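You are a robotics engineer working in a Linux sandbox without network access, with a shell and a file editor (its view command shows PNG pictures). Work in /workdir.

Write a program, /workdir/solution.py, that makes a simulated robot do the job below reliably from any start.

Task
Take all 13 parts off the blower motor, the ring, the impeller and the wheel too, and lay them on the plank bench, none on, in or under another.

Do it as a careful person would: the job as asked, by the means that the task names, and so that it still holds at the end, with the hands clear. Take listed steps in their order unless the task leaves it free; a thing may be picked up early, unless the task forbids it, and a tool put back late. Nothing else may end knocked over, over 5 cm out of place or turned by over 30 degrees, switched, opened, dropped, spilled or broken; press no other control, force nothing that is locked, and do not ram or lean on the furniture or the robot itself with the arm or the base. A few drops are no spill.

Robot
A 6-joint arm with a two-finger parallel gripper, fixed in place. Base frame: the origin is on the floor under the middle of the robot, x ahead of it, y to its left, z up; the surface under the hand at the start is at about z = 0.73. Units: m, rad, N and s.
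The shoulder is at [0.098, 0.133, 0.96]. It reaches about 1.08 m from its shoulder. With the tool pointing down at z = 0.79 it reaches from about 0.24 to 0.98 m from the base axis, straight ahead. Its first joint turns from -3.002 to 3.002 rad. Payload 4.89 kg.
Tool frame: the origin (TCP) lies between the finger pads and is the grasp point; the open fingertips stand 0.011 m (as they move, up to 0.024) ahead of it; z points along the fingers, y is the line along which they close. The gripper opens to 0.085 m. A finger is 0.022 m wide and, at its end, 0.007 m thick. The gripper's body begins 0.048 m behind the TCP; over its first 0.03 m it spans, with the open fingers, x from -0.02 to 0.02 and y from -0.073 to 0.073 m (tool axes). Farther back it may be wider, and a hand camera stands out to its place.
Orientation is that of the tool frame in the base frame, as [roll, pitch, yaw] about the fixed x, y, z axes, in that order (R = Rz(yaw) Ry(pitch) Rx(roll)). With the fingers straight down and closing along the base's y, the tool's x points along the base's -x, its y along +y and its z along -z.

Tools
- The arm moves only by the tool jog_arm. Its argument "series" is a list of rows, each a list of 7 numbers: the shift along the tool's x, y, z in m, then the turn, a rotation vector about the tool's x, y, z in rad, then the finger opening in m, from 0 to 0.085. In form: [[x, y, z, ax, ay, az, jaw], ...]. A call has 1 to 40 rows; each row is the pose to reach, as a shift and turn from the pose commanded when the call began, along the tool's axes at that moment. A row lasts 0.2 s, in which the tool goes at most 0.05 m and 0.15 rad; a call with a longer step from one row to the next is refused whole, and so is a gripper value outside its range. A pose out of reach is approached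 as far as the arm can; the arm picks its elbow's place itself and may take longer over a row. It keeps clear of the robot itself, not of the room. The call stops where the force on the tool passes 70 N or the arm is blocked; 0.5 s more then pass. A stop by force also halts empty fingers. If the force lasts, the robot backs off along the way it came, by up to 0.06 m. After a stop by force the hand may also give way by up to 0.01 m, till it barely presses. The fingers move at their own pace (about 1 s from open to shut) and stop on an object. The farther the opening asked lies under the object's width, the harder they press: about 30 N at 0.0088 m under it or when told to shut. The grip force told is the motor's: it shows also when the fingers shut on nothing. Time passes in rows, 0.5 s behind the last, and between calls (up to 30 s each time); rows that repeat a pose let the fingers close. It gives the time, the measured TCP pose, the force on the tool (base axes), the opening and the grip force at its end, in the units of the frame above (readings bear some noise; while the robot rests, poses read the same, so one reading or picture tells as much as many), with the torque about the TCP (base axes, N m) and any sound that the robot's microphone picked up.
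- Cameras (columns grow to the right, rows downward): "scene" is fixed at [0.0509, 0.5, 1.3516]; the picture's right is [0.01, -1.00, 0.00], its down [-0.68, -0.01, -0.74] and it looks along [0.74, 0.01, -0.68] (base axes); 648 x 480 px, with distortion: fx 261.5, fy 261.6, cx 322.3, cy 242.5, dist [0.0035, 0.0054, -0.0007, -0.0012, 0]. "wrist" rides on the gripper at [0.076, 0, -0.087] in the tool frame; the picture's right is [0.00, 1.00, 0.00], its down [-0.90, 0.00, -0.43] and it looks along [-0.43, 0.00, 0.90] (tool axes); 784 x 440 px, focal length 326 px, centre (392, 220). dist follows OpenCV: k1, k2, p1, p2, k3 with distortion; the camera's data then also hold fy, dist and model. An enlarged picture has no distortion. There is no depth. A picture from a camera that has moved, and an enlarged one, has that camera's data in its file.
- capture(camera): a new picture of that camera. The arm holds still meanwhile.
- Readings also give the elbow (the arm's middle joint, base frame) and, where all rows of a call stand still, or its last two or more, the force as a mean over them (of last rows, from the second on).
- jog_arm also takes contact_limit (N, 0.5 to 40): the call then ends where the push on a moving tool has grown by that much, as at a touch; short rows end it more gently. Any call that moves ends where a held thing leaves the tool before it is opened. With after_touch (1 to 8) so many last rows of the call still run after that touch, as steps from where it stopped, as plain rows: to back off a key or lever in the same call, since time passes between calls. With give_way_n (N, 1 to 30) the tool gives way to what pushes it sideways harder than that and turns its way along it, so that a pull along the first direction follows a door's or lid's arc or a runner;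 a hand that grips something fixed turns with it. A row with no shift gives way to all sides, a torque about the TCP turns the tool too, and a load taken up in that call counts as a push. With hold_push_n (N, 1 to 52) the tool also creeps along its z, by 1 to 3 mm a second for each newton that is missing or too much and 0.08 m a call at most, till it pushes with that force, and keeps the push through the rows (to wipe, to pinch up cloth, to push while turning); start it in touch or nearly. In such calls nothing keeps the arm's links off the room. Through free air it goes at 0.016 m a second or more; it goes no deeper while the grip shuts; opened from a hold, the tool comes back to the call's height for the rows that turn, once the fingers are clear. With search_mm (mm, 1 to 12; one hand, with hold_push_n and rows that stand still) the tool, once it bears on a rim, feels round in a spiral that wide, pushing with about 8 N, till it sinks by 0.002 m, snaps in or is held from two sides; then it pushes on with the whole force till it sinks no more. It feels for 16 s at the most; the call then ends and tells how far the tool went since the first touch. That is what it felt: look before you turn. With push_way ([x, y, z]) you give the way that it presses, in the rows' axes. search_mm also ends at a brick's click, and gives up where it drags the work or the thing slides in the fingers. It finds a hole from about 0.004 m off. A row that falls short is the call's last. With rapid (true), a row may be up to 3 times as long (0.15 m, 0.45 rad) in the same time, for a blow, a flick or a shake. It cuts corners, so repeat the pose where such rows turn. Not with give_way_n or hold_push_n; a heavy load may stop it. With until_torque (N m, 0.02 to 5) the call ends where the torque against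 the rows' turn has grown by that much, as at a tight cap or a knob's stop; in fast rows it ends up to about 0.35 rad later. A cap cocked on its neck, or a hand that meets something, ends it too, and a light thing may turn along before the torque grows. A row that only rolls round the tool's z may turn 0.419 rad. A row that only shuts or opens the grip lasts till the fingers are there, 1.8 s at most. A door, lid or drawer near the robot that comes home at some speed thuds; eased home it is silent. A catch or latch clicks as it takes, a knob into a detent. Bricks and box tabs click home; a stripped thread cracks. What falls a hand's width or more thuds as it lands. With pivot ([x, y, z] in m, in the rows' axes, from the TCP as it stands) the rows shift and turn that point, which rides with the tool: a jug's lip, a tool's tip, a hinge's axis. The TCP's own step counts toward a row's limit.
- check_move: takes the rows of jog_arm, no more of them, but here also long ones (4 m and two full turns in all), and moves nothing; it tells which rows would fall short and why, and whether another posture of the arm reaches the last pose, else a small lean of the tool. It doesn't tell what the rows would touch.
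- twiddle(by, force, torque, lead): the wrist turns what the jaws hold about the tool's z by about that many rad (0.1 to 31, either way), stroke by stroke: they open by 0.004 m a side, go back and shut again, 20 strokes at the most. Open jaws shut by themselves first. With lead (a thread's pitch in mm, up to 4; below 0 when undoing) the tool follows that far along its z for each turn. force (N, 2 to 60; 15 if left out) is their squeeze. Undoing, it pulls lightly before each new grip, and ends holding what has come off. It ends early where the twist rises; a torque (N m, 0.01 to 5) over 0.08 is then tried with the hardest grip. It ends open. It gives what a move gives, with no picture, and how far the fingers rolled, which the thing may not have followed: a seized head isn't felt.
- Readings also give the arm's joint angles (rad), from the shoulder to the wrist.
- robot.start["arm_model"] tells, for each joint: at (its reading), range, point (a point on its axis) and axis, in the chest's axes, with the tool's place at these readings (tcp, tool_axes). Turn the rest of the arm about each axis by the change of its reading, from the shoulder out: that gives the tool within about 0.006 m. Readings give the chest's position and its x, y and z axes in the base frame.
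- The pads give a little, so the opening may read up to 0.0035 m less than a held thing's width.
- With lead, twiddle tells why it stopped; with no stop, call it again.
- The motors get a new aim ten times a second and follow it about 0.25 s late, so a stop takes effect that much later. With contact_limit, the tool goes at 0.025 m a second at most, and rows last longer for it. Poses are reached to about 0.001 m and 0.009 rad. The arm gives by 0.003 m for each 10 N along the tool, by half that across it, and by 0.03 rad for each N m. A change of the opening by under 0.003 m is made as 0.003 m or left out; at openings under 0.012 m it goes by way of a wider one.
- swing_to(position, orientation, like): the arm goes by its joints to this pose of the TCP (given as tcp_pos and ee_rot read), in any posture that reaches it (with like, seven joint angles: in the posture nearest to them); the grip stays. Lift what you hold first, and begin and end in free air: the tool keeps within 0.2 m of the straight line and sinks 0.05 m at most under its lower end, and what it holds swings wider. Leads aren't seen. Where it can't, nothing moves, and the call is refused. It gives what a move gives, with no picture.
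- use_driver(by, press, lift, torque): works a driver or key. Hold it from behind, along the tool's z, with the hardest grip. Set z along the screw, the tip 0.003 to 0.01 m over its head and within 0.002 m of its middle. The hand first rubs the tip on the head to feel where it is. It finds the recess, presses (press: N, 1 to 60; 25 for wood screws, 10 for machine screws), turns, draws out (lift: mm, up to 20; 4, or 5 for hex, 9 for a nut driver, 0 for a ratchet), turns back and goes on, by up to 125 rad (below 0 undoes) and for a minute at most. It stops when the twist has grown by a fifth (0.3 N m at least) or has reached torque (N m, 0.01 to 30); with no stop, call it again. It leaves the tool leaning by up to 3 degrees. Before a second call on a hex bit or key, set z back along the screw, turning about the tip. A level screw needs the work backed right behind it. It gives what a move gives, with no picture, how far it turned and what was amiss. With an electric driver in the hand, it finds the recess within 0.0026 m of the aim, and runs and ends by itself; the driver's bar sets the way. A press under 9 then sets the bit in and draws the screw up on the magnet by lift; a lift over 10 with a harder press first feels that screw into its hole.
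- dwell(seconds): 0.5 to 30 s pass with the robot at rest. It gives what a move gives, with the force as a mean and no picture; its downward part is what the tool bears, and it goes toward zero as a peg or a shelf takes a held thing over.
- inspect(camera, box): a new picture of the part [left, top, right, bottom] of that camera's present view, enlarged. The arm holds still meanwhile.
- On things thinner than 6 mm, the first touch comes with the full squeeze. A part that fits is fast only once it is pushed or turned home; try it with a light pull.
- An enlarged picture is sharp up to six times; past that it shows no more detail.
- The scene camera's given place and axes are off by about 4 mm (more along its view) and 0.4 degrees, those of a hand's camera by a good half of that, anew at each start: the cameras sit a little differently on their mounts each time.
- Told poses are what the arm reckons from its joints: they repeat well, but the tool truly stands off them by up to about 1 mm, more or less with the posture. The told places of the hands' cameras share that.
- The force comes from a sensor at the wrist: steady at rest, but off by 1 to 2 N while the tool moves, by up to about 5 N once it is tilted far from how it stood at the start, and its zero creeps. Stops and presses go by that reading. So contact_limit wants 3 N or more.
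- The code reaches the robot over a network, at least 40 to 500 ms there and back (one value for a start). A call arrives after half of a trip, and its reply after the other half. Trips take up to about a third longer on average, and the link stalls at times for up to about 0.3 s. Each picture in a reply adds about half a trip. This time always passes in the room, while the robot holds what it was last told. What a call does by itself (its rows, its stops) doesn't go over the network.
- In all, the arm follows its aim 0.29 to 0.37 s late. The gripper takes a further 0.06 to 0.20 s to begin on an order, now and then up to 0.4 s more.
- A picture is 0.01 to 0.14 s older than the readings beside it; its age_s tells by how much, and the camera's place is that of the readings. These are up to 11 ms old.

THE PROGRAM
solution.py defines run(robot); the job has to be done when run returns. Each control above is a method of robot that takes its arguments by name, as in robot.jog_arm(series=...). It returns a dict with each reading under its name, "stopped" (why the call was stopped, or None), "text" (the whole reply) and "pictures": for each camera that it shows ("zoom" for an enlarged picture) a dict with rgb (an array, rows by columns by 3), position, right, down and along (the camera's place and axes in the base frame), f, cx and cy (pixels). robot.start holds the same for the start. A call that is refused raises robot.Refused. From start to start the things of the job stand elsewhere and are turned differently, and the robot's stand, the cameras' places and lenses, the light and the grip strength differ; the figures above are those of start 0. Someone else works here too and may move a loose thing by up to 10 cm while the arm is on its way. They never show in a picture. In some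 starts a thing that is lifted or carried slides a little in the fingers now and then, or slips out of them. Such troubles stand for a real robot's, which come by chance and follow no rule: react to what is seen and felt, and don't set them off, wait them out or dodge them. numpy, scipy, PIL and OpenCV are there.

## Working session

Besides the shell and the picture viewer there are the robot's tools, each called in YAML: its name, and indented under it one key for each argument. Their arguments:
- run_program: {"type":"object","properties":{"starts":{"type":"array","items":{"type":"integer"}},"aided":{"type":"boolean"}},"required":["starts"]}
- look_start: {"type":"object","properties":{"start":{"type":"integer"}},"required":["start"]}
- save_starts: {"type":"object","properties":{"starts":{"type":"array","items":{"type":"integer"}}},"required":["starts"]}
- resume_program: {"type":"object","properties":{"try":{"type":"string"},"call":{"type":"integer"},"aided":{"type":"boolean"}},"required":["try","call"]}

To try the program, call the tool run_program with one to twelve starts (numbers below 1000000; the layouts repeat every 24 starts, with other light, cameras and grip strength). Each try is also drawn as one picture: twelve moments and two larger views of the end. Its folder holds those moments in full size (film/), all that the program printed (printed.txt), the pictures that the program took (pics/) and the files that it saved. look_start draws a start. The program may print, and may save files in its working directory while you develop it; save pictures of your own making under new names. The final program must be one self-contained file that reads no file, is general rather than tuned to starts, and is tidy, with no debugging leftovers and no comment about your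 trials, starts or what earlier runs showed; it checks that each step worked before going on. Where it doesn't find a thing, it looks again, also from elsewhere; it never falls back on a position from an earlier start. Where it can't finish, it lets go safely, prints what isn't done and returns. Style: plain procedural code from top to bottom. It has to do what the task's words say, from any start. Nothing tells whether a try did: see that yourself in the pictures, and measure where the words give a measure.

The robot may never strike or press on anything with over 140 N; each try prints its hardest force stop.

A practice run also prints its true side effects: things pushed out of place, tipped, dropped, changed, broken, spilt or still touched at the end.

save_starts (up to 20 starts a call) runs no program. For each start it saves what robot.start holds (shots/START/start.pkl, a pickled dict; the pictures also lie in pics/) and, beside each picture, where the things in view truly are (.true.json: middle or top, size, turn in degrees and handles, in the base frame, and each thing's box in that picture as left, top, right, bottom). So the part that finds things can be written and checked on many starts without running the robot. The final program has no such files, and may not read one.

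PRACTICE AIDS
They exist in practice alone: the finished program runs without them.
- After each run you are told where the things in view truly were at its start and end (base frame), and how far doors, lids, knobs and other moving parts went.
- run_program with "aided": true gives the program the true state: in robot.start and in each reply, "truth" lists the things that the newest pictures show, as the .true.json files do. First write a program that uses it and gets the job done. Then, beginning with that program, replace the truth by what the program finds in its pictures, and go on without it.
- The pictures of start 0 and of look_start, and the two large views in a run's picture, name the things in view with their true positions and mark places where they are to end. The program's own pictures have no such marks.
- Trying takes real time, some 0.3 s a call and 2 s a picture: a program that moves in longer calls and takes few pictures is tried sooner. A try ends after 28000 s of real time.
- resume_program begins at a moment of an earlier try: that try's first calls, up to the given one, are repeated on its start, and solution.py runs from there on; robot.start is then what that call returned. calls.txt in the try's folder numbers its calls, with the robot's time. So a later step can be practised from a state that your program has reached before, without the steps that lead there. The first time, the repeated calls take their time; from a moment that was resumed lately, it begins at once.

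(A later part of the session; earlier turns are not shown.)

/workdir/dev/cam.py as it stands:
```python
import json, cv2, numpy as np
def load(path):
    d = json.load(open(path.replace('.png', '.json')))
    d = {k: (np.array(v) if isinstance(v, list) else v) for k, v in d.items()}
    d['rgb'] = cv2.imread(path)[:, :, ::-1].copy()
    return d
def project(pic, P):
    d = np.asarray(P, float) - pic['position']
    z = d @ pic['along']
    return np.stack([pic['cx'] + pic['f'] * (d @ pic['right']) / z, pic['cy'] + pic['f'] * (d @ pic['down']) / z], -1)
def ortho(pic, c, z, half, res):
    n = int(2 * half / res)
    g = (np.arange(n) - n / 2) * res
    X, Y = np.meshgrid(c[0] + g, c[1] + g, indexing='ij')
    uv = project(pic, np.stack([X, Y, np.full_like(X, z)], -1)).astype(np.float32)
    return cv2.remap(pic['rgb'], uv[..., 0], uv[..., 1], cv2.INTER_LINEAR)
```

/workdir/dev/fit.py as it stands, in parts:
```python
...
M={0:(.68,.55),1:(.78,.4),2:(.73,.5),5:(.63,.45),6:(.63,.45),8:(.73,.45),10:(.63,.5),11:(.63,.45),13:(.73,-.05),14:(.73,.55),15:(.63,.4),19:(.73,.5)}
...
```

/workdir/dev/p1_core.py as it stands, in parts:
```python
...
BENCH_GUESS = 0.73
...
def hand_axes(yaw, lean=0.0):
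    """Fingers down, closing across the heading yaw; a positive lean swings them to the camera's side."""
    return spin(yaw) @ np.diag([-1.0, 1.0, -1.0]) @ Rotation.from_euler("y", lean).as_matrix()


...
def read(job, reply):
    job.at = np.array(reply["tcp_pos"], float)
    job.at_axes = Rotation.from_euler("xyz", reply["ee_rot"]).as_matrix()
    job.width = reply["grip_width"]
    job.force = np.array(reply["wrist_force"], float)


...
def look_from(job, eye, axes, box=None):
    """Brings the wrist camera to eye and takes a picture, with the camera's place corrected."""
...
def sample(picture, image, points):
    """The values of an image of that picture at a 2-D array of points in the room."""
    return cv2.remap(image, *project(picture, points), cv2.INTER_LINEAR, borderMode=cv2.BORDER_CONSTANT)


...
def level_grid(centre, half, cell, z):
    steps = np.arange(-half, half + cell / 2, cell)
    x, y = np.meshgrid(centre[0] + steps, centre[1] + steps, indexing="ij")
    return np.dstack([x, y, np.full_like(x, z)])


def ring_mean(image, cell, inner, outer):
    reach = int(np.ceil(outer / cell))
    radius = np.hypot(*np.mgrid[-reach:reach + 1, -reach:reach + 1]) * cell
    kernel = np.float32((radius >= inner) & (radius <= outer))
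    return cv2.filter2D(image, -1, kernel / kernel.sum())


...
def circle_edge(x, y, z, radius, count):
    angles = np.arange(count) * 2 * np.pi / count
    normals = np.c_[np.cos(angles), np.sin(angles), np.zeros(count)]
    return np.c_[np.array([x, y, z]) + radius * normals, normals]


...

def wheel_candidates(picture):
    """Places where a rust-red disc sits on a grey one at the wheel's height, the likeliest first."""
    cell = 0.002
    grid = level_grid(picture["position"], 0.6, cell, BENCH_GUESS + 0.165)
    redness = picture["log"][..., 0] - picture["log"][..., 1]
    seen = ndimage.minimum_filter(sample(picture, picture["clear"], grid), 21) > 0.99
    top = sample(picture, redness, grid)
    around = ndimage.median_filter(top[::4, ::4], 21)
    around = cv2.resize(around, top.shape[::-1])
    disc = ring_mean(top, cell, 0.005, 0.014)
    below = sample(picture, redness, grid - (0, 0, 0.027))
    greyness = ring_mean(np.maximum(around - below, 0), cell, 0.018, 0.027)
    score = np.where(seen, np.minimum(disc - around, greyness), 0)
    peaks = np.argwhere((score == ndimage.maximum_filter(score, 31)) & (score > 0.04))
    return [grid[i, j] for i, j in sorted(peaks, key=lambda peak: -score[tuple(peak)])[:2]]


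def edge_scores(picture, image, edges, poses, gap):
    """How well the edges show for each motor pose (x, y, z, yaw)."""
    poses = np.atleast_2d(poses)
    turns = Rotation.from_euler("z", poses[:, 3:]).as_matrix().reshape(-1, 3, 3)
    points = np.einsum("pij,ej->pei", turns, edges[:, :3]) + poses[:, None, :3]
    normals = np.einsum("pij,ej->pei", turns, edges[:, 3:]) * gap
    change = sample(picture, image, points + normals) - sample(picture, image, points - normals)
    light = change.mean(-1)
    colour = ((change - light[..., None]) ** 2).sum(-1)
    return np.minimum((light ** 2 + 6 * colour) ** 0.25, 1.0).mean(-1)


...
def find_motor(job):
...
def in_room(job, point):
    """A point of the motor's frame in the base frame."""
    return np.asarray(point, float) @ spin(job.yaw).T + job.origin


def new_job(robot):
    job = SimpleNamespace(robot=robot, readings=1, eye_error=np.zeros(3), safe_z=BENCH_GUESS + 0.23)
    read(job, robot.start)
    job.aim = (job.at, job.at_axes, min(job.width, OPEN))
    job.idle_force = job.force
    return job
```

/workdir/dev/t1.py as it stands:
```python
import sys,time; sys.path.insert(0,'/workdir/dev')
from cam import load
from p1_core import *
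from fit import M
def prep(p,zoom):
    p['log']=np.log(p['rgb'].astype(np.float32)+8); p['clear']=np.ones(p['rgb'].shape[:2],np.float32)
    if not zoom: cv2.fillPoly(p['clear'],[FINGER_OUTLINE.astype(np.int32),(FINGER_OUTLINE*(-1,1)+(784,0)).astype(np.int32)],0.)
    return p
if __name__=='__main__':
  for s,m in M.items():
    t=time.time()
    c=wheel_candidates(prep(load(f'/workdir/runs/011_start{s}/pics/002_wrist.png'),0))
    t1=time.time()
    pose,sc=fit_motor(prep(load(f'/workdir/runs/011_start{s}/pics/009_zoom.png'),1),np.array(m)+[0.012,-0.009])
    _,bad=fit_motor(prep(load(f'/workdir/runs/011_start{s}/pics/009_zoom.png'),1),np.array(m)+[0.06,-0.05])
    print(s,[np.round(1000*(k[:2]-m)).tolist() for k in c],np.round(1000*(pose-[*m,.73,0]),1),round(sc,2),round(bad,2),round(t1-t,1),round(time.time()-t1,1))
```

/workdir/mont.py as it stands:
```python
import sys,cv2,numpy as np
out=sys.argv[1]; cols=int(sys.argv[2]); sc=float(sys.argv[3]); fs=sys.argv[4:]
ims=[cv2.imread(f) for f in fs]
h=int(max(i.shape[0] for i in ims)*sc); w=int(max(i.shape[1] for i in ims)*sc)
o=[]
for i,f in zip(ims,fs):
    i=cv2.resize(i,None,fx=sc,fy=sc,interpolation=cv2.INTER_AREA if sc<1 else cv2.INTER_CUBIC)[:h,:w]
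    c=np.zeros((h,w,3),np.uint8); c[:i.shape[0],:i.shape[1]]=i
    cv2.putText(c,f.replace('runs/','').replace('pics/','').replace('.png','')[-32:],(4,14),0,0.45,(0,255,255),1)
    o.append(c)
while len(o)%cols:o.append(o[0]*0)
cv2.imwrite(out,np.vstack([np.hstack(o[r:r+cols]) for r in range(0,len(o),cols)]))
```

View /workdir/pics/a.png

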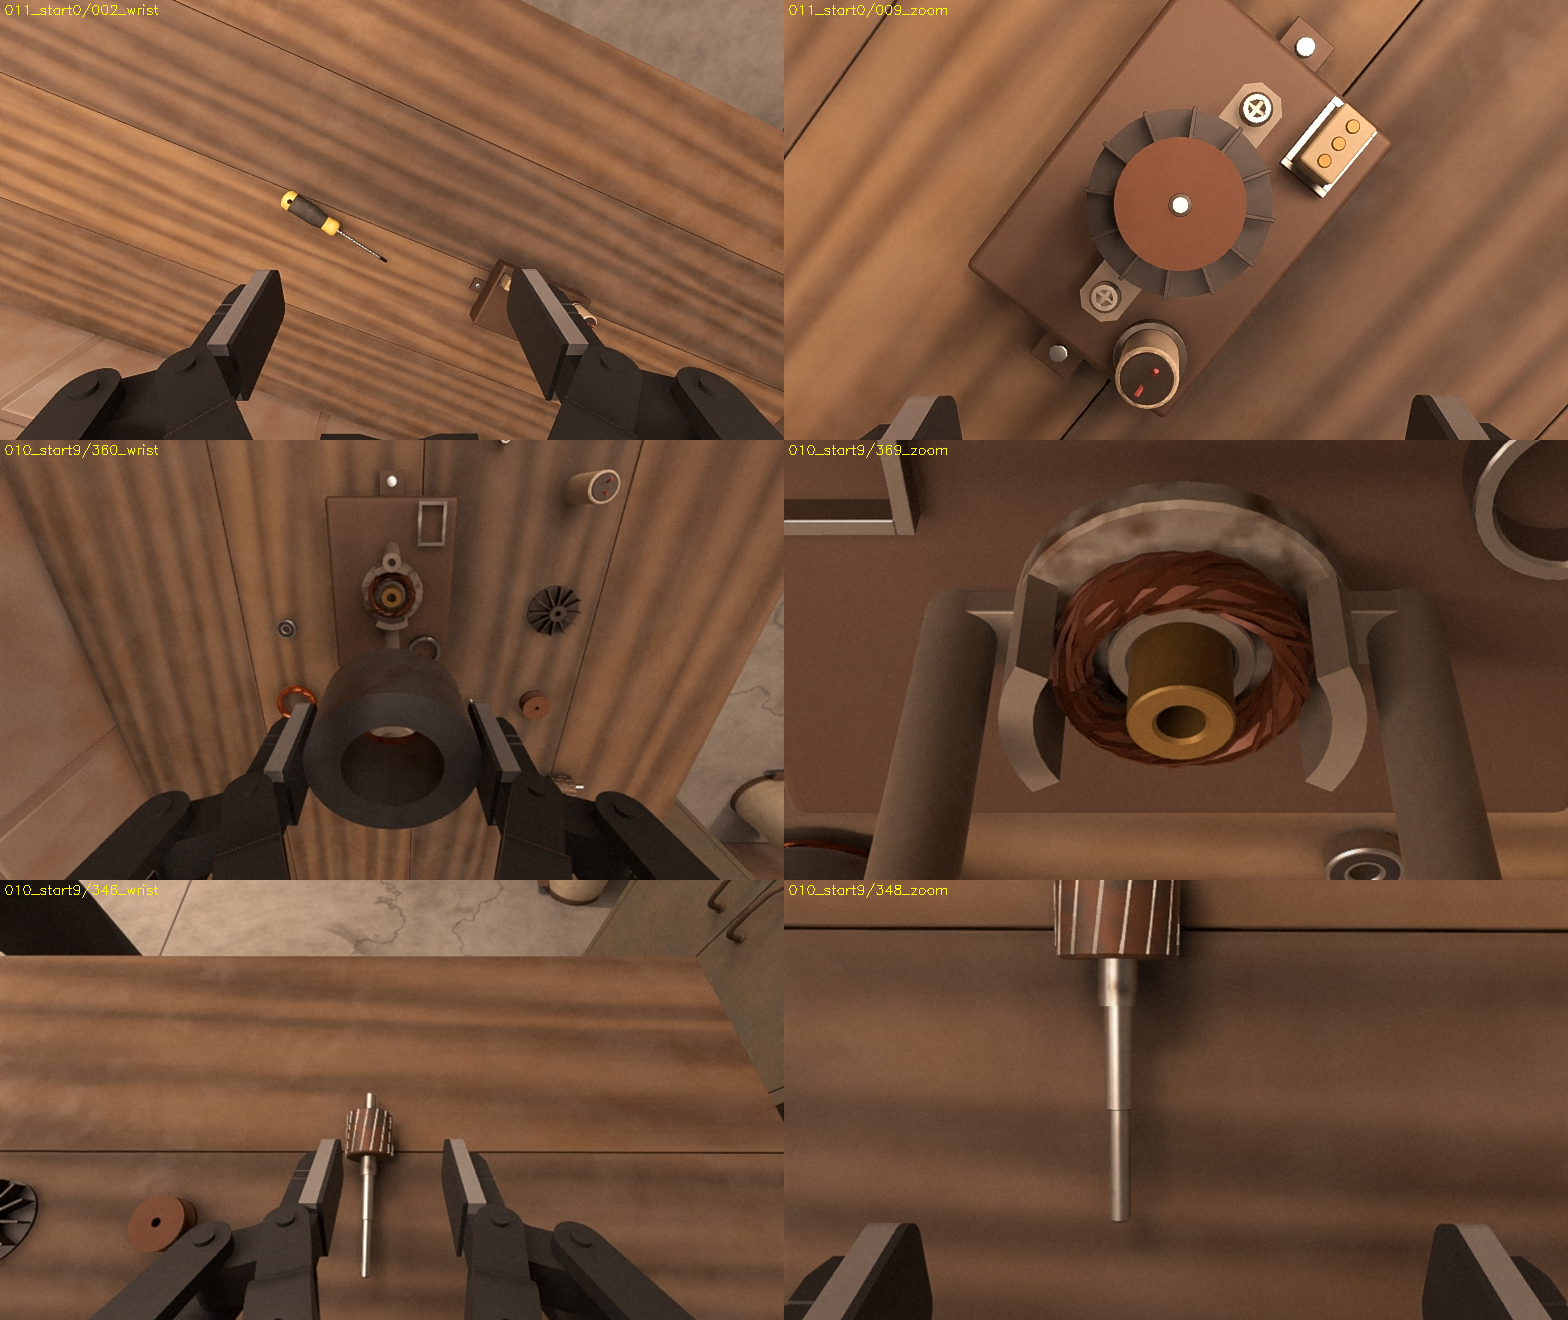

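```bash
cd /workdir; cat dev/e5.py; cat > dev/t2.py <<'EOF'
import sys; sys.path.insert(0,'/workdir/dev')
from t1 import *
out=[]
for s,m in M.items():
    p=prep(load(f'/workdir/runs/011_start{s}/pics/002_wrist.png'),0)
    g=level_grid(m,0.1,0.001,0.895)
    if sample(p,p['clear'],g)[80:120,80:120].min()<1: continue
    red=p['log'][...,0]-p['log'][...,1]
    t=sample(p,red,g)
    out.append(np.hstack([sample(p,p['rgb'],g)[...,::-1],cv2.cvtColor(np.uint8(np.clip((t-np.median(t))*400+128,0,255)),cv2.COLOR_GRAY2BGR)]))
cv2.imwrite('/workdir/pics/a.png',cv2.resize(np.vstack(out),None,fx=1.5,fy=1.5))
EOF
python dev/t2.py
```

```text
def run(robot):
    begin(robot)
    m = np.array([0.68, 0.3, 0])
    for side in (-1, 1):
        xy = m + [0, side * 0.0395, 0]
        y0 = -side * np.pi / 2
        A = 0.75
        travel(robot, [xy[0], xy[1], 0.97], down(0), 0.016)
        brief('down', travel(robot, [xy[0], xy[1], 0.882], down(y0 - A)))
        brief('touch ear', go(robot, [xy[0], xy[1], 0.86], step=0.001, contact_limit=3))
        z = S['p'][2] + 0.0055
        for k in range(12):
            P = leg([], [xy[0], xy[1], z])
            for j in range(2):
                leg(P, R=down(y0 - A), turn=0.4, hold=1)
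                leg(P, w=0.0)
                leg(P, R=down(y0 + A), turn=0.4, hold=1)
                if j == 0: leg(P, w=0.016)
            brief('turn', send(robot, P))
            z += 0.001 * 4 * A / 6.283
            r = go(robot, [xy[0], xy[1], z + 0.002], hold=3, step=0.001)
            brief('pull', r)
            print(k, things(robot.capture(camera='wrist'), 'bell screw'))
            if r['wrist_force'][2] > -2:
                break
            send(robot, leg(leg([], [xy[0], xy[1], z], hold=1), w=0.016))
        for dz in (0.004, 0.008, 0.02):
            brief('out', go(robot, [xy[0], xy[1], z + dz], hold=2, step=0.002))
        travel(robot, [xy[0], xy[1], 0.97], down(0))
        print(things(robot.inspect(camera='wrist', box=[292, 220, 492, 380]), 'bell screw'))
        spot = (0.58, 0.45 if side > 0 else 0.17)
        travel(robot, [spot[0], spot[1], 0.775], down(0))
        brief('touch', go(robot, [spot[0], spot[1], 0.75], step=0.002, contact_limit=4))
        go(robot, w=0.03)
        go(robot, [spot[0], spot[1], 0.8])
        print(things(robot.inspect(camera='wrist', box=[292, 160, 492, 320]), 'bell screw'))
    go(robot, [spot[0], spot[1], 0.97])
    peek(robot, m + [0, 0, 0.85], pitch=60)
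    pull_off(robot, m, 0.828, 0.062, np.pi/2, [0.002, 0.006, 0.012, 0.03, 0.06, 0.085], (0.68, 0.5), 0.825, 0.082)
    peek(robot, m + [0, 0, 0.84], pitch=60, half=130)
    peek(robot, m + [0, 0, 0.84], pitch=30, half=130)
    peek(robot, m + [0, 0, 0.84], pitch=88, half=90)
```

View /workdir/pics/a.png

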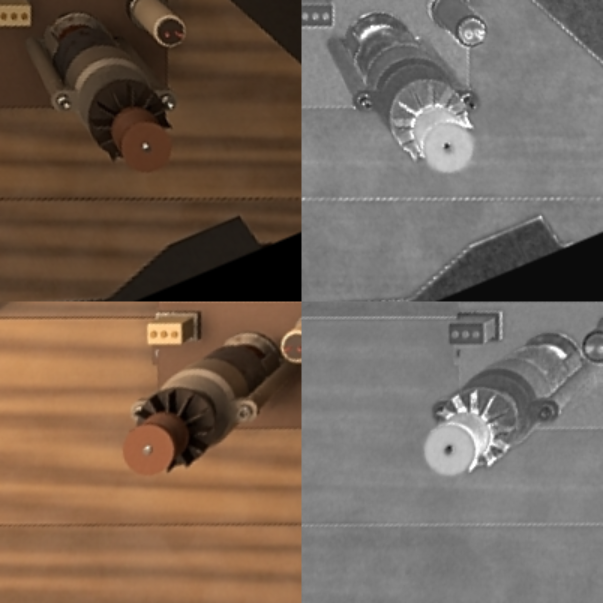

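```bash
cd /workdir; python - <<'EOF'
import re
s=open('dev/p1_core.py').read()
a=s.index('def wheel_candidates'); b=s.index('def edge_scores')
s=s[:a]+'''def wheel_candidates(picture):
    """Places where an evenly rust-red disc of the wheel's size shows at its height, the likeliest first."""
    cell = 0.002
    grid = level_grid(picture["position"], 0.6, cell, BENCH_GUESS + 0.165)
    seen = ndimage.minimum_filter(sample(picture, picture["clear"], grid), 21) > 0.99
    redness = sample(picture, picture["log"][..., 0] - picture["log"][..., 1], grid)
    disc = ring_mean(redness, cell, 0.005, 0.015)
    spread = np.sqrt(np.maximum(ring_mean(redness ** 2, cell, 0.005, 0.015) - disc ** 2, 0))
    score = np.where(seen, disc - 1.5 * spread - ring_mean(redness, cell, 0.019, 0.04), 0)
    peaks = np.argwhere((score == ndimage.maximum_filter(score, 31)) & (score > 0.05))
    return [grid[i, j] for i, j in sorted(peaks, key=lambda peak: -score[tuple(peak)])[:2]]


'''+s[b:]
open('dev/p1_core.py','w').write(s)
EOF
python dev/t1.py
```

```text
0 [[-123.0, -728.0], [61.0, -706.0]] [ 0.1 -1.1  1.4  2.6] 0.79 0.1 0.1 0.5
1 [[-3.0, -3.0], [141.0, -535.0]] [-0.2  2.7 -3.7  0.6] 0.78 0.14 0.1 0.5
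2 [[-173.0, -679.0], [-349.0, -267.0]] [-0.4  1.3  1.1  1.5] 0.79 0.17 0.1 0.5
5 [[-321.0, 106.0], [-75.0, -632.0]] [ 1.   0.8  5.8 -0.7] 0.75 0.14 0.1 0.4
6 [[-320.0, 106.0], [-76.0, -630.0]] [0.3 0.1 1.2 1.7] 0.67 0.18 0.1 0.4
8 [[-175.0, -631.0], [171.0, -591.0]] [0.6 1.8 3.  0. ] 0.69 0.2 0.1 0.5
10 [[-323.0, -98.0], [161.0, -656.0]] [ 1.2 -0.2  2.6  2.5] 0.77 0.17 0.1 0.4
11 [[-319.0, 107.0], [201.0, -601.0]] [-0.7 -0.3  0.7 -2.1] 0.74 0.18 0.1 0.4
13 [[-1.0, -3.0], [-177.0, -131.0]] [ 1.9 -2.3 -0.6  3.7] 0.8 0.15 0.1 0.4
14 [[-351.0, 62.0], [-169.0, -728.0]] [ 1.3 -0.9  1.6  3.2] 0.8 0.14 0.1 0.4
15 [[185.0, -549.0], [117.0, -557.0]] [ 0.  -0.6 -0.3 -3.5] 0.77 0.16 0.1 0.4
19 [[-177.0, -682.0], [-353.0, -264.0]] [-0.6  0.6  3.6 -4.3] 0.71 0.16 0.1 0.4
```

```bash
cd /workdir; cat > dev/t2.py <<'EOF'
import sys; sys.path.insert(0,'/workdir/dev')
from t1 import *
for s,m in M.items():
    picture=prep(load(f'/workdir/runs/011_start{s}/pics/002_wrist.png'),0)
    cell = 0.002
    grid = level_grid(picture["position"], 0.6, cell, BENCH_GUESS + 0.165)
    seen = ndimage.minimum_filter(sample(picture, picture["clear"], grid), 21) > 0.99
    redness = sample(picture, picture["log"][..., 0] - picture["log"][..., 1], grid)
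    disc = ring_mean(redness, cell, 0.005, 0.015)
    spread = np.sqrt(np.maximum(ring_mean(redness ** 2, cell, 0.005, 0.015) - disc ** 2, 0))
    inside=sample(picture, picture["clear"], grid)
    around=ring_mean(redness*inside, cell, 0.019, 0.04)/np.maximum(ring_mean(inside, cell, 0.019, 0.04),.01)
    score = np.where(seen, disc - 1.5 * spread - around, 0)
    peaks = np.argwhere((score == ndimage.maximum_filter(score, 31)) & (score > 0.0))
    print(s,[(np.round(1000*(grid[i,j][:2]-m)).astype(int).tolist(),round(float(score[i,j]),3)) for i, j in sorted(peaks, key=lambda peak: -score[tuple(peak)])[:3]])
EOF
python dev/t2.py
```

```text
0 [([-335, -116], 0.051), ([-335, -78], 0.045), ([-335, -8], 0.043)]
1 [([-3, -3], 0.123), ([-363, 119], 0.056), ([-363, -73], 0.05)]
2 [([-351, -109], 0.041), ([-351, 95], 0.039), ([-351, -55], 0.035)]
5 [([-321, 98], 0.047), ([-323, 20], 0.04), ([-29, -286], 0.024)]
6 [([-320, 96], 0.047), ([-322, 16], 0.042), ([-320, -32], 0.033)]
8 [([-351, 107], 0.05), ([-351, -83], 0.044), ([-351, 19], 0.041)]
10 [([-323, -66], 0.04), ([-323, 2], 0.039), ([-33, -346], 0.017)]
11 [([-319, 103], 0.044), ([-321, 29], 0.039), ([-37, -387], 0.031)]
13 [([-1, -3], 0.117), ([-351, 475], 0.061), ([-351, 357], 0.05)]
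14 [([-351, -120], 0.049), ([-351, -280], 0.049), ([-353, -12], 0.044)]
15 [([-319, 123], 0.056), ([-319, 33], 0.045), ([-65, -35], 0.031)]
19 [([-351, -96], 0.05), ([-351, 92], 0.047), ([-351, 4], 0.047)]
```

```bash
cd /workdir; python - <<'EOF'
s=open('dev/p1_core.py').read()
s=s.replace('''    score = np.where(seen, disc - 1.5 * spread - ring_mean(redness, cell, 0.019, 0.04), 0)
''','''    around = np.sort([np.roll(disc, shift, (0, 1)) for shift in np.int32(circle_edge(0, 0, 0, 20, 8)[:, :2])], 0)[-3]
    score = np.where(seen, disc - 1.5 * spread - around, 0)
''').replace("(score > 0.05))","(score > 0.04))")
open('dev/p1_core.py','w').write(s)
EOF
python dev/t1.py | cut -c1-60
cat dev/p1_core.py > solution.py; cat >> solution.py <<'EOF'

def run(robot):
    job = new_job(robot)
    ok = find_motor(job)
    print(ok)
    if not ok: return
    print('origin', job.origin.round(4), round(job.yaw, 4), job.eye_error.round(4), robot.dwell(seconds=0.5)['time_s'])
    for eye, lean in (((-0.19, 0, 0.55), 0.2), ((-0.19, 0.12, 0.55), 0.2), ((-0.05, 0, 0.5), -0.3)):
        look_from(job, in_room(job, eye), hand_axes(job.yaw, lean))
        print(job.at.round(3), job.aim[0].round(3))
EOF
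```

```text
0 [] [ 0.1 -1.1  1.4  2.6] 0.79 0.1 0.1 0.4
1 [[-3.0, -3.0]] [-0.2  2.7 -3.7  0.6] 0.78 0.14 0.1 0.5
2 [] [-0.4  1.3  1.1  1.5] 0.79 0.17 0.1 0.5
5 [] [ 1.   0.8  5.8 -0.7] 0.75 0.14 0.1 0.4
6 [] [0.3 0.1 1.2 1.7] 0.67 0.18 0.1 0.5
8 [] [0.6 1.8 3.  0. ] 0.69 0.2 0.1 0.5
10 [] [ 1.2 -0.2  2.6  2.5] 0.77 0.17 0.1 0.5
11 [] [-0.7 -0.3  0.7 -2.1] 0.74 0.18 0.1 0.4
13 [[-1.0, -3.0], [-267.0, 725.0]] [ 1.9 -2.3 -0.6  3.7] 0.8
14 [] [ 1.3 -0.9  1.6  3.2] 0.8 0.14 0.1 0.4
15 [] [ 0.  -0.6 -0.3 -3.5] 0.77 0.16 0.1 0.4
19 [] [-0.6  0.6  3.6 -4.3] 0.71 0.16 0.1 0.4
```

run_program:
  starts: [0,1,13,14,15,20,21,31]

```text
start 0: the program ran to its end; ended at 33 s after 15 calls; force stops 0; side effects: none; picture: runs/012_start0/film.png
truly, at the start (base frame, m): plank bench top [0.65, 0.06, 0.73], turned -90.0 degrees; burnt wire ring middle [0.68, 0.55, 0.777], turned -90.0 degrees; round stator middle [0.68, 0.55, 0.805], turned -90.0 degrees; aluminium end bell middle [0.68, 0.55, 0.841], turned -90.0 degrees; black impeller middle [0.68, 0.55, 0.872], turned -90.0 degrees; rusty belt wheel middle [0.68, 0.55, 0.887], turned -90.0 degrees; old white capacitor middle [0.646, 0.612, 0.787], turned -90.0 degrees; beige connector block middle [0.644, 0.488, 0.776], turned -90.0 degrees; cross screwdriver middle [0.68, 0.188, 0.745], turned 78.0 degrees
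truly, at the end (base frame, m): burnt wire ring middle [0.68, 0.55, 0.777], turned -90.0 degrees; round stator middle [0.68, 0.55, 0.805], turned -90.0 degrees; cage rotor middle [0.68, 0.55, 0.837], turned -90.0 degrees; aluminium end bell middle [0.68, 0.55, 0.841], turned -90.0 degrees; bell screw middle [0.68, 0.59, 0.842], turned -90.0 degrees; bell screw middle [0.68, 0.51, 0.842], turned -90.0 degrees; black impeller middle [0.68, 0.55, 0.872], turned -90.0 degrees; rusty belt wheel middle [0.68, 0.55, 0.887], turned -90.0 degrees; old white capacitor middle [0.646, 0.612, 0.787], turned -90.0 degrees; beige connector block middle [0.644, 0.488, 0.776], turned -90.0 degrees
True
origin [0.681  0.5498 0.7306] 0.0024 [-0.     -0.0013  0.0007] 22.6
[0.548 0.549 1.18 ] [0.548 0.549 1.18 ]
[0.548 0.564 1.179] [0.548 0.564 1.18 ]
[0.729 0.549 1.17 ] [0.729 0.55  1.17 ]

start 1: the program ran to its end; ended at 30 s after 15 calls; force stops 0; side effects: none; picture: runs/012_start1/film.png
truly, at the start (base frame, m): plank bench top [0.75, -0.09, 0.73], turned -90.0 degrees; burnt wire ring middle [0.78, 0.4, 0.777], turned -90.0 degrees; round stator middle [0.78, 0.4, 0.805], turned -90.0 degrees; aluminium end bell middle [0.78, 0.4, 0.841], turned -90.0 degrees; bell screw middle [0.78, 0.361, 0.842], turned -90.0 degrees; black impeller middle [0.78, 0.4, 0.872], turned -90.0 degrees; rusty belt wheel middle [0.78, 0.4, 0.887], turned -90.0 degrees; old white capacitor middle [0.746, 0.462, 0.787], turned -90.0 degrees; beige connector block middle [0.744, 0.338, 0.776], turned -90.0 degrees; cross screwdriver middle [0.626, 0.212, 0.745], turned 88.0 degrees
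truly, at the end (base frame, m): plank bench top [0.75, -0.09, 0.73], turned -90.0 degrees; burnt wire ring middle [0.78, 0.4, 0.777], turned -90.0 degrees; round stator middle [0.78, 0.4, 0.805], turned -90.0 degrees; cage rotor middle [0.78, 0.4, 0.837], turned -90.0 degrees; aluminium end bell middle [0.78, 0.4, 0.841], turned -90.0 degrees; bell screw middle [0.78, 0.44, 0.842], turned -90.0 degrees; bell screw middle [0.78, 0.361, 0.842], turned -90.0 degrees; black impeller middle [0.78, 0.4, 0.872], turned -90.0 degrees; rusty belt wheel middle [0.78, 0.4, 0.887], turned -90.0 degrees; old white capacitor middle [0.746, 0.462, 0.787], turned -90.0 degrees; beige connector block middle [0.744, 0.338, 0.776], turned -90.0 degrees
True
origin [0.7796 0.4014 0.7299] 0.0002 [ 0.0022  0.0008 -0.0026] 21.3
[0.647 0.401 1.179] [0.647 0.401 1.179]
[0.646 0.451 1.178] [0.647 0.451 1.179]
[0.827 0.401 1.168] [0.828 0.401 1.169]

start 13: the program ran to its end; ended at 36 s after 19 calls; force stops 0; side effects: none; picture: runs/012_start13/film.png
truly, at the start (base frame, m): plank bench top [0.7, -0.54, 0.73], turned -90.0 degrees; burnt wire ring middle [0.73, -0.05, 0.777], turned -90.0 degrees; round stator middle [0.73, -0.05, 0.805], turned -90.0 degrees; aluminium end bell middle [0.73, -0.05, 0.841], turned -90.0 degrees; bell screw middle [0.73, -0.01, 0.842], turned -90.0 degrees; black impeller middle [0.73, -0.05, 0.872], turned -90.0 degrees; rusty belt wheel middle [0.73, -0.05, 0.887], turned -90.0 degrees; old white capacitor middle [0.696, 0.012, 0.787], turned -90.0 degrees; beige connector block middle [0.694, -0.112, 0.776], turned -90.0 degrees
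truly, at the end (base frame, m): plank bench top [0.7, -0.54, 0.73], turned -90.0 degrees; burnt wire ring middle [0.73, -0.05, 0.777], turned -90.0 degrees; round stator middle [0.73, -0.05, 0.805], turned -90.0 degrees; cage rotor middle [0.73, -0.05, 0.837], turned -90.0 degrees; aluminium end bell middle [0.73, -0.05, 0.841], turned -90.0 degrees; bell screw middle [0.73, -0.01, 0.842], turned -90.0 degrees; bell screw middle [0.73, -0.09, 0.842], turned -90.0 degrees; black impeller middle [0.73, -0.05, 0.872], turned -90.0 degrees; rusty belt wheel middle [0.73, -0.05, 0.887], turned -90.0 degrees; old white capacitor middle [0.696, 0.012, 0.787], turned -90.0 degrees; beige connector block middle [0.694, -0.112, 0.776], turned -90.0 degrees
True
origin [ 0.73   -0.0507  0.7297] 0.0035 [-0.0014  0.002  -0.0005] 27.9
[ 0.597 -0.051  1.179] [ 0.597 -0.051  1.179]
[0.596 0.068 1.179] [0.597 0.069 1.179]
[ 0.778 -0.052  1.169] [ 0.778 -0.051  1.169]

start 14: the program ran to its end; ended at 31 s after 15 calls; force stops 0; side effects: none; picture: runs/012_start14/film.png
truly, at the start (base frame, m): plank bench top [0.7, 0.06, 0.73], turned -90.0 degrees; burnt wire ring middle [0.73, 0.55, 0.777], turned -90.0 degrees; round stator middle [0.73, 0.55, 0.805], turned -90.0 degrees; aluminium end bell middle [0.73, 0.55, 0.841], turned -90.0 degrees; black impeller middle [0.73, 0.55, 0.872], turned -90.0 degrees; rusty belt wheel middle [0.73, 0.55, 0.887], turned -90.0 degrees; old white capacitor middle [0.696, 0.612, 0.787], turned -90.0 degrees; beige connector block middle [0.694, 0.488, 0.776], turned -90.0 degrees
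truly, at the end (base frame, m): burnt wire ring middle [0.73, 0.55, 0.777], turned -90.0 degrees; round stator middle [0.73, 0.55, 0.805], turned -90.0 degrees; cage rotor middle [0.73, 0.55, 0.837], turned -90.0 degrees; aluminium end bell middle [0.73, 0.55, 0.841], turned -90.0 degrees; bell screw middle [0.73, 0.59, 0.842], turned -90.0 degrees; bell screw middle [0.73, 0.51, 0.842], turned -90.0 degrees; black impeller middle [0.73, 0.55, 0.872], turned -90.0 degrees; rusty belt wheel middle [0.73, 0.55, 0.887], turned -90.0 degrees; old white capacitor middle [0.696, 0.612, 0.787], turned -90.0 degrees; beige connector block middle [0.694, 0.488, 0.776], turned -90.0 degrees; cross screwdriver middle [0.724, 0.339, 0.745], turned 111.0 degrees
True
origin [0.7292 0.5505 0.7295] 0.0026 [-0.002  -0.0001  0.0015] 23.3
[0.657 0.55  1.076] [0.658 0.55  1.077]
[0.655 0.551 1.078] [0.655 0.551 1.078]
[0.684 0.55  1.1  ] [0.685 0.551 1.101]

start 15: the program ran to its end; ended at 28 s after 15 calls; force stops 0; side effects: none; picture: runs/012_start15/film.png
truly, at the start (base frame, m): plank bench top [0.6, -0.09, 0.73], turned -90.0 degrees; burnt wire ring middle [0.63, 0.4, 0.777], turned -90.0 degrees; round stator middle [0.63, 0.4, 0.805], turned -90.0 degrees; aluminium end bell middle [0.63, 0.4, 0.841], turned -90.0 degrees; bell screw middle [0.63, 0.44, 0.842], turned -90.0 degrees; bell screw middle [0.63, 0.36, 0.842], turned -90.0 degrees; black impeller middle [0.63, 0.4, 0.872], turned -90.0 degrees; rusty belt wheel middle [0.63, 0.4, 0.887], turned -90.0 degrees; old white capacitor middle [0.596, 0.462, 0.787], turned -90.0 degrees; beige connector block middle [0.594, 0.338, 0.776], turned -90.0 degrees; cross screwdriver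 middle [0.523, 0.184, 0.745], turned 121.0 degrees
truly, at the end (base frame, m): plank bench top [0.6, -0.09, 0.73], turned -90.0 degrees; burnt wire ring middle [0.63, 0.4, 0.777], turned -90.0 degrees; round stator middle [0.63, 0.4, 0.805], turned -90.0 degrees; cage rotor middle [0.63, 0.4, 0.837], turned -90.0 degrees; aluminium end bell middle [0.63, 0.4, 0.841], turned -90.0 degrees; bell screw middle [0.63, 0.44, 0.842], turned -90.0 degrees; bell screw middle [0.63, 0.36, 0.842], turned -90.0 degrees; black impeller middle [0.63, 0.4, 0.872], turned -90.0 degrees; rusty belt wheel middle [0.63, 0.4, 0.887], turned -90.0 degrees; old white capacitor middle [0.596, 0.462, 0.787], turned -90.0 degrees; beige connector block middle [0.594, 0.338, 0.776], turned -90.0 degrees
True
origin [0.6298 0.4001 0.7294] -0.0034 [-0.0005 -0.0002  0.0001] 20.0
[0.497 0.401 1.179] [0.497 0.401 1.179]
[0.497 0.521 1.178] [0.497 0.521 1.179]
[0.678 0.399 1.168] [0.678 0.4   1.169]

start 20: the program ran to its end; ended at 31 s after 15 calls; force stops 0; side effects: none; picture: runs/012_start20/film.png
truly, at the start (base frame, m): plank bench top [0.6, -0.04, 0.73], turned -90.0 degrees; burnt wire ring middle [0.63, 0.45, 0.777], turned -90.0 degrees; round stator middle [0.63, 0.45, 0.805], turned -90.0 degrees; cage rotor middle [0.63, 0.45, 0.837], turned -90.0 degrees; aluminium end bell middle [0.63, 0.45, 0.841], turned -90.0 degrees; bell screw middle [0.63, 0.41, 0.842], turned -90.0 degrees; black impeller middle [0.63, 0.45, 0.872], turned -90.0 degrees; rusty belt wheel middle [0.63, 0.45, 0.887], turned -90.0 degrees; old white capacitor middle [0.596, 0.512, 0.787], turned -90.0 degrees; beige connector block middle [0.594, 0.388, 0.776],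 turned -90.0 degrees; cross screwdriver middle [0.607, 0.197, 0.745], turned 126.0 degrees
truly, at the end (base frame, m): plank bench top [0.6, -0.04, 0.73], turned -90.0 degrees; burnt wire ring middle [0.63, 0.45, 0.777], turned -90.0 degrees; round stator middle [0.63, 0.45, 0.805], turned -90.0 degrees; cage rotor middle [0.63, 0.45, 0.837], turned -90.0 degrees; aluminium end bell middle [0.63, 0.45, 0.841], turned -90.0 degrees; bell screw middle [0.63, 0.49, 0.842], turned -90.0 degrees; bell screw middle [0.63, 0.41, 0.842], turned -90.0 degrees; black impeller middle [0.63, 0.45, 0.872], turned -90.0 degrees; rusty belt wheel middle [0.63, 0.45, 0.887], turned -90.0 degrees; old white capacitor middle [0.596, 0.512, 0.787], turned -90.0 degrees; beige connector block middle [0.594, 0.388, 0.776], turned -90.0 degrees
True
origin [0.6299 0.4501 0.7299] 0.0051 [-0.0016 -0.0032 -0.001 ] 21.2
[0.497 0.449 1.179] [0.497 0.449 1.179]
[0.496 0.569 1.179] [0.496 0.569 1.179]
[0.678 0.45  1.17 ] [0.678 0.45  1.169]

start 21: the program ran to its end; ended at 29 s after 15 calls; force stops 0; side effects: none; picture: runs/012_start21/film.png
truly, at the start (base frame, m): plank bench top [0.6, -0.04, 0.73], turned -90.0 degrees; burnt wire ring middle [0.63, 0.45, 0.777], turned -90.0 degrees; round stator middle [0.63, 0.45, 0.805], turned -90.0 degrees; aluminium end bell middle [0.63, 0.45, 0.841], turned -90.0 degrees; black impeller middle [0.63, 0.45, 0.872], turned -90.0 degrees; rusty belt wheel middle [0.63, 0.45, 0.887], turned -90.0 degrees; old white capacitor middle [0.596, 0.512, 0.787], turned -90.0 degrees; beige connector block middle [0.594, 0.388, 0.776], turned -90.0 degrees; cross screwdriver middle [0.528, 0.205, 0.745], turned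 111.0 degrees
truly, at the end (base frame, m): plank bench top [0.6, -0.04, 0.73], turned -90.0 degrees; round stator middle [0.63, 0.45, 0.805], turned -90.0 degrees; cage rotor middle [0.63, 0.45, 0.837], turned -90.0 degrees; aluminium end bell middle [0.63, 0.45, 0.841], turned -90.0 degrees; bell screw middle [0.63, 0.49, 0.842], turned -90.0 degrees; bell screw middle [0.63, 0.41, 0.842], turned -90.0 degrees; black impeller middle [0.63, 0.45, 0.872], turned -90.0 degrees; rusty belt wheel middle [0.63, 0.45, 0.887], turned -90.0 degrees; old white capacitor middle [0.596, 0.512, 0.787], turned -90.0 degrees; beige connector block middle [0.594, 0.388, 0.776], turned -90.0 degrees
True
origin [0.6301 0.4505 0.7294] 0.004 [ 0.0054 -0.0018 -0.0049] 19.3
[0.497 0.45  1.18 ] [0.497 0.45  1.179]
[0.496 0.57  1.178] [0.497 0.57  1.179]
[0.679 0.451 1.169] [0.678 0.451 1.169]

start 31: the program ran to its end; ended at 26 s after 15 calls; force stops 0; side effects: none; picture: runs/012_start31/film.png
truly, at the start (base frame, m): plank bench top [0.65, -0.04, 0.73], turned -90.0 degrees; burnt wire ring middle [0.68, 0.45, 0.777], turned -90.0 degrees; round stator middle [0.68, 0.45, 0.805], turned -90.0 degrees; aluminium end bell middle [0.68, 0.45, 0.841], turned -90.0 degrees; bell screw middle [0.68, 0.49, 0.842], turned -90.0 degrees; bell screw middle [0.68, 0.41, 0.842], turned -90.0 degrees; black impeller middle [0.68, 0.45, 0.872], turned -90.0 degrees; rusty belt wheel middle [0.68, 0.45, 0.887], turned -90.0 degrees; old white capacitor middle [0.646, 0.512, 0.787], turned -90.0 degrees; beige connector block middle [0.644, 0.388, 0.776], turned -90.0 degrees; cross screwdriver middle [0.525, 0.213, 0.745], turned 70.0 degrees
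truly, at the end (base frame, m): plank bench top [0.65, -0.04, 0.73], turned -90.0 degrees; burnt wire ring middle [0.68, 0.45, 0.777], turned -90.0 degrees; round stator middle [0.68, 0.45, 0.805], turned -90.0 degrees; cage rotor middle [0.68, 0.45, 0.837], turned -90.0 degrees; aluminium end bell middle [0.68, 0.45, 0.841], turned -90.0 degrees; bell screw middle [0.68, 0.49, 0.842], turned -90.0 degrees; bell screw middle [0.68, 0.41, 0.842], turned -90.0 degrees; black impeller middle [0.68, 0.45, 0.872], turned -90.0 degrees; rusty belt wheel middle [0.68, 0.45, 0.887], turned -90.0 degrees; old white capacitor middle [0.646, 0.512, 0.787], turned -90.0 degrees; beige connector block middle [0.644, 0.388, 0.776], turned -90.0 degrees
True
origin [0.68   0.4507 0.7297] 0.0016 [0.0004 0.002  0.0025] 19.0
[0.547 0.451 1.179] [0.547 0.451 1.179]
[0.546 0.566 1.178] [0.547 0.566 1.179]
[0.727 0.451 1.168] [0.728 0.451 1.169]
```

```bash
cd /workdir; ls runs/012_start0/pics | grep png; f() { ls runs/012_start$1/pics/*wrist.png | tail -$2 | head -1; }; python mont.py pics/a.png 2 1.0 $(f 0 4) $(f 0 3) $(f 1 3) $(f 1 1) $(f 20 3) $(f 31 3)
```

```text
000_scene.png
000_wrist.png
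002_wrist.png
005_zoom.png
008_zoom.png
015_wrist.png
017_wrist.png
019_wrist.png
```

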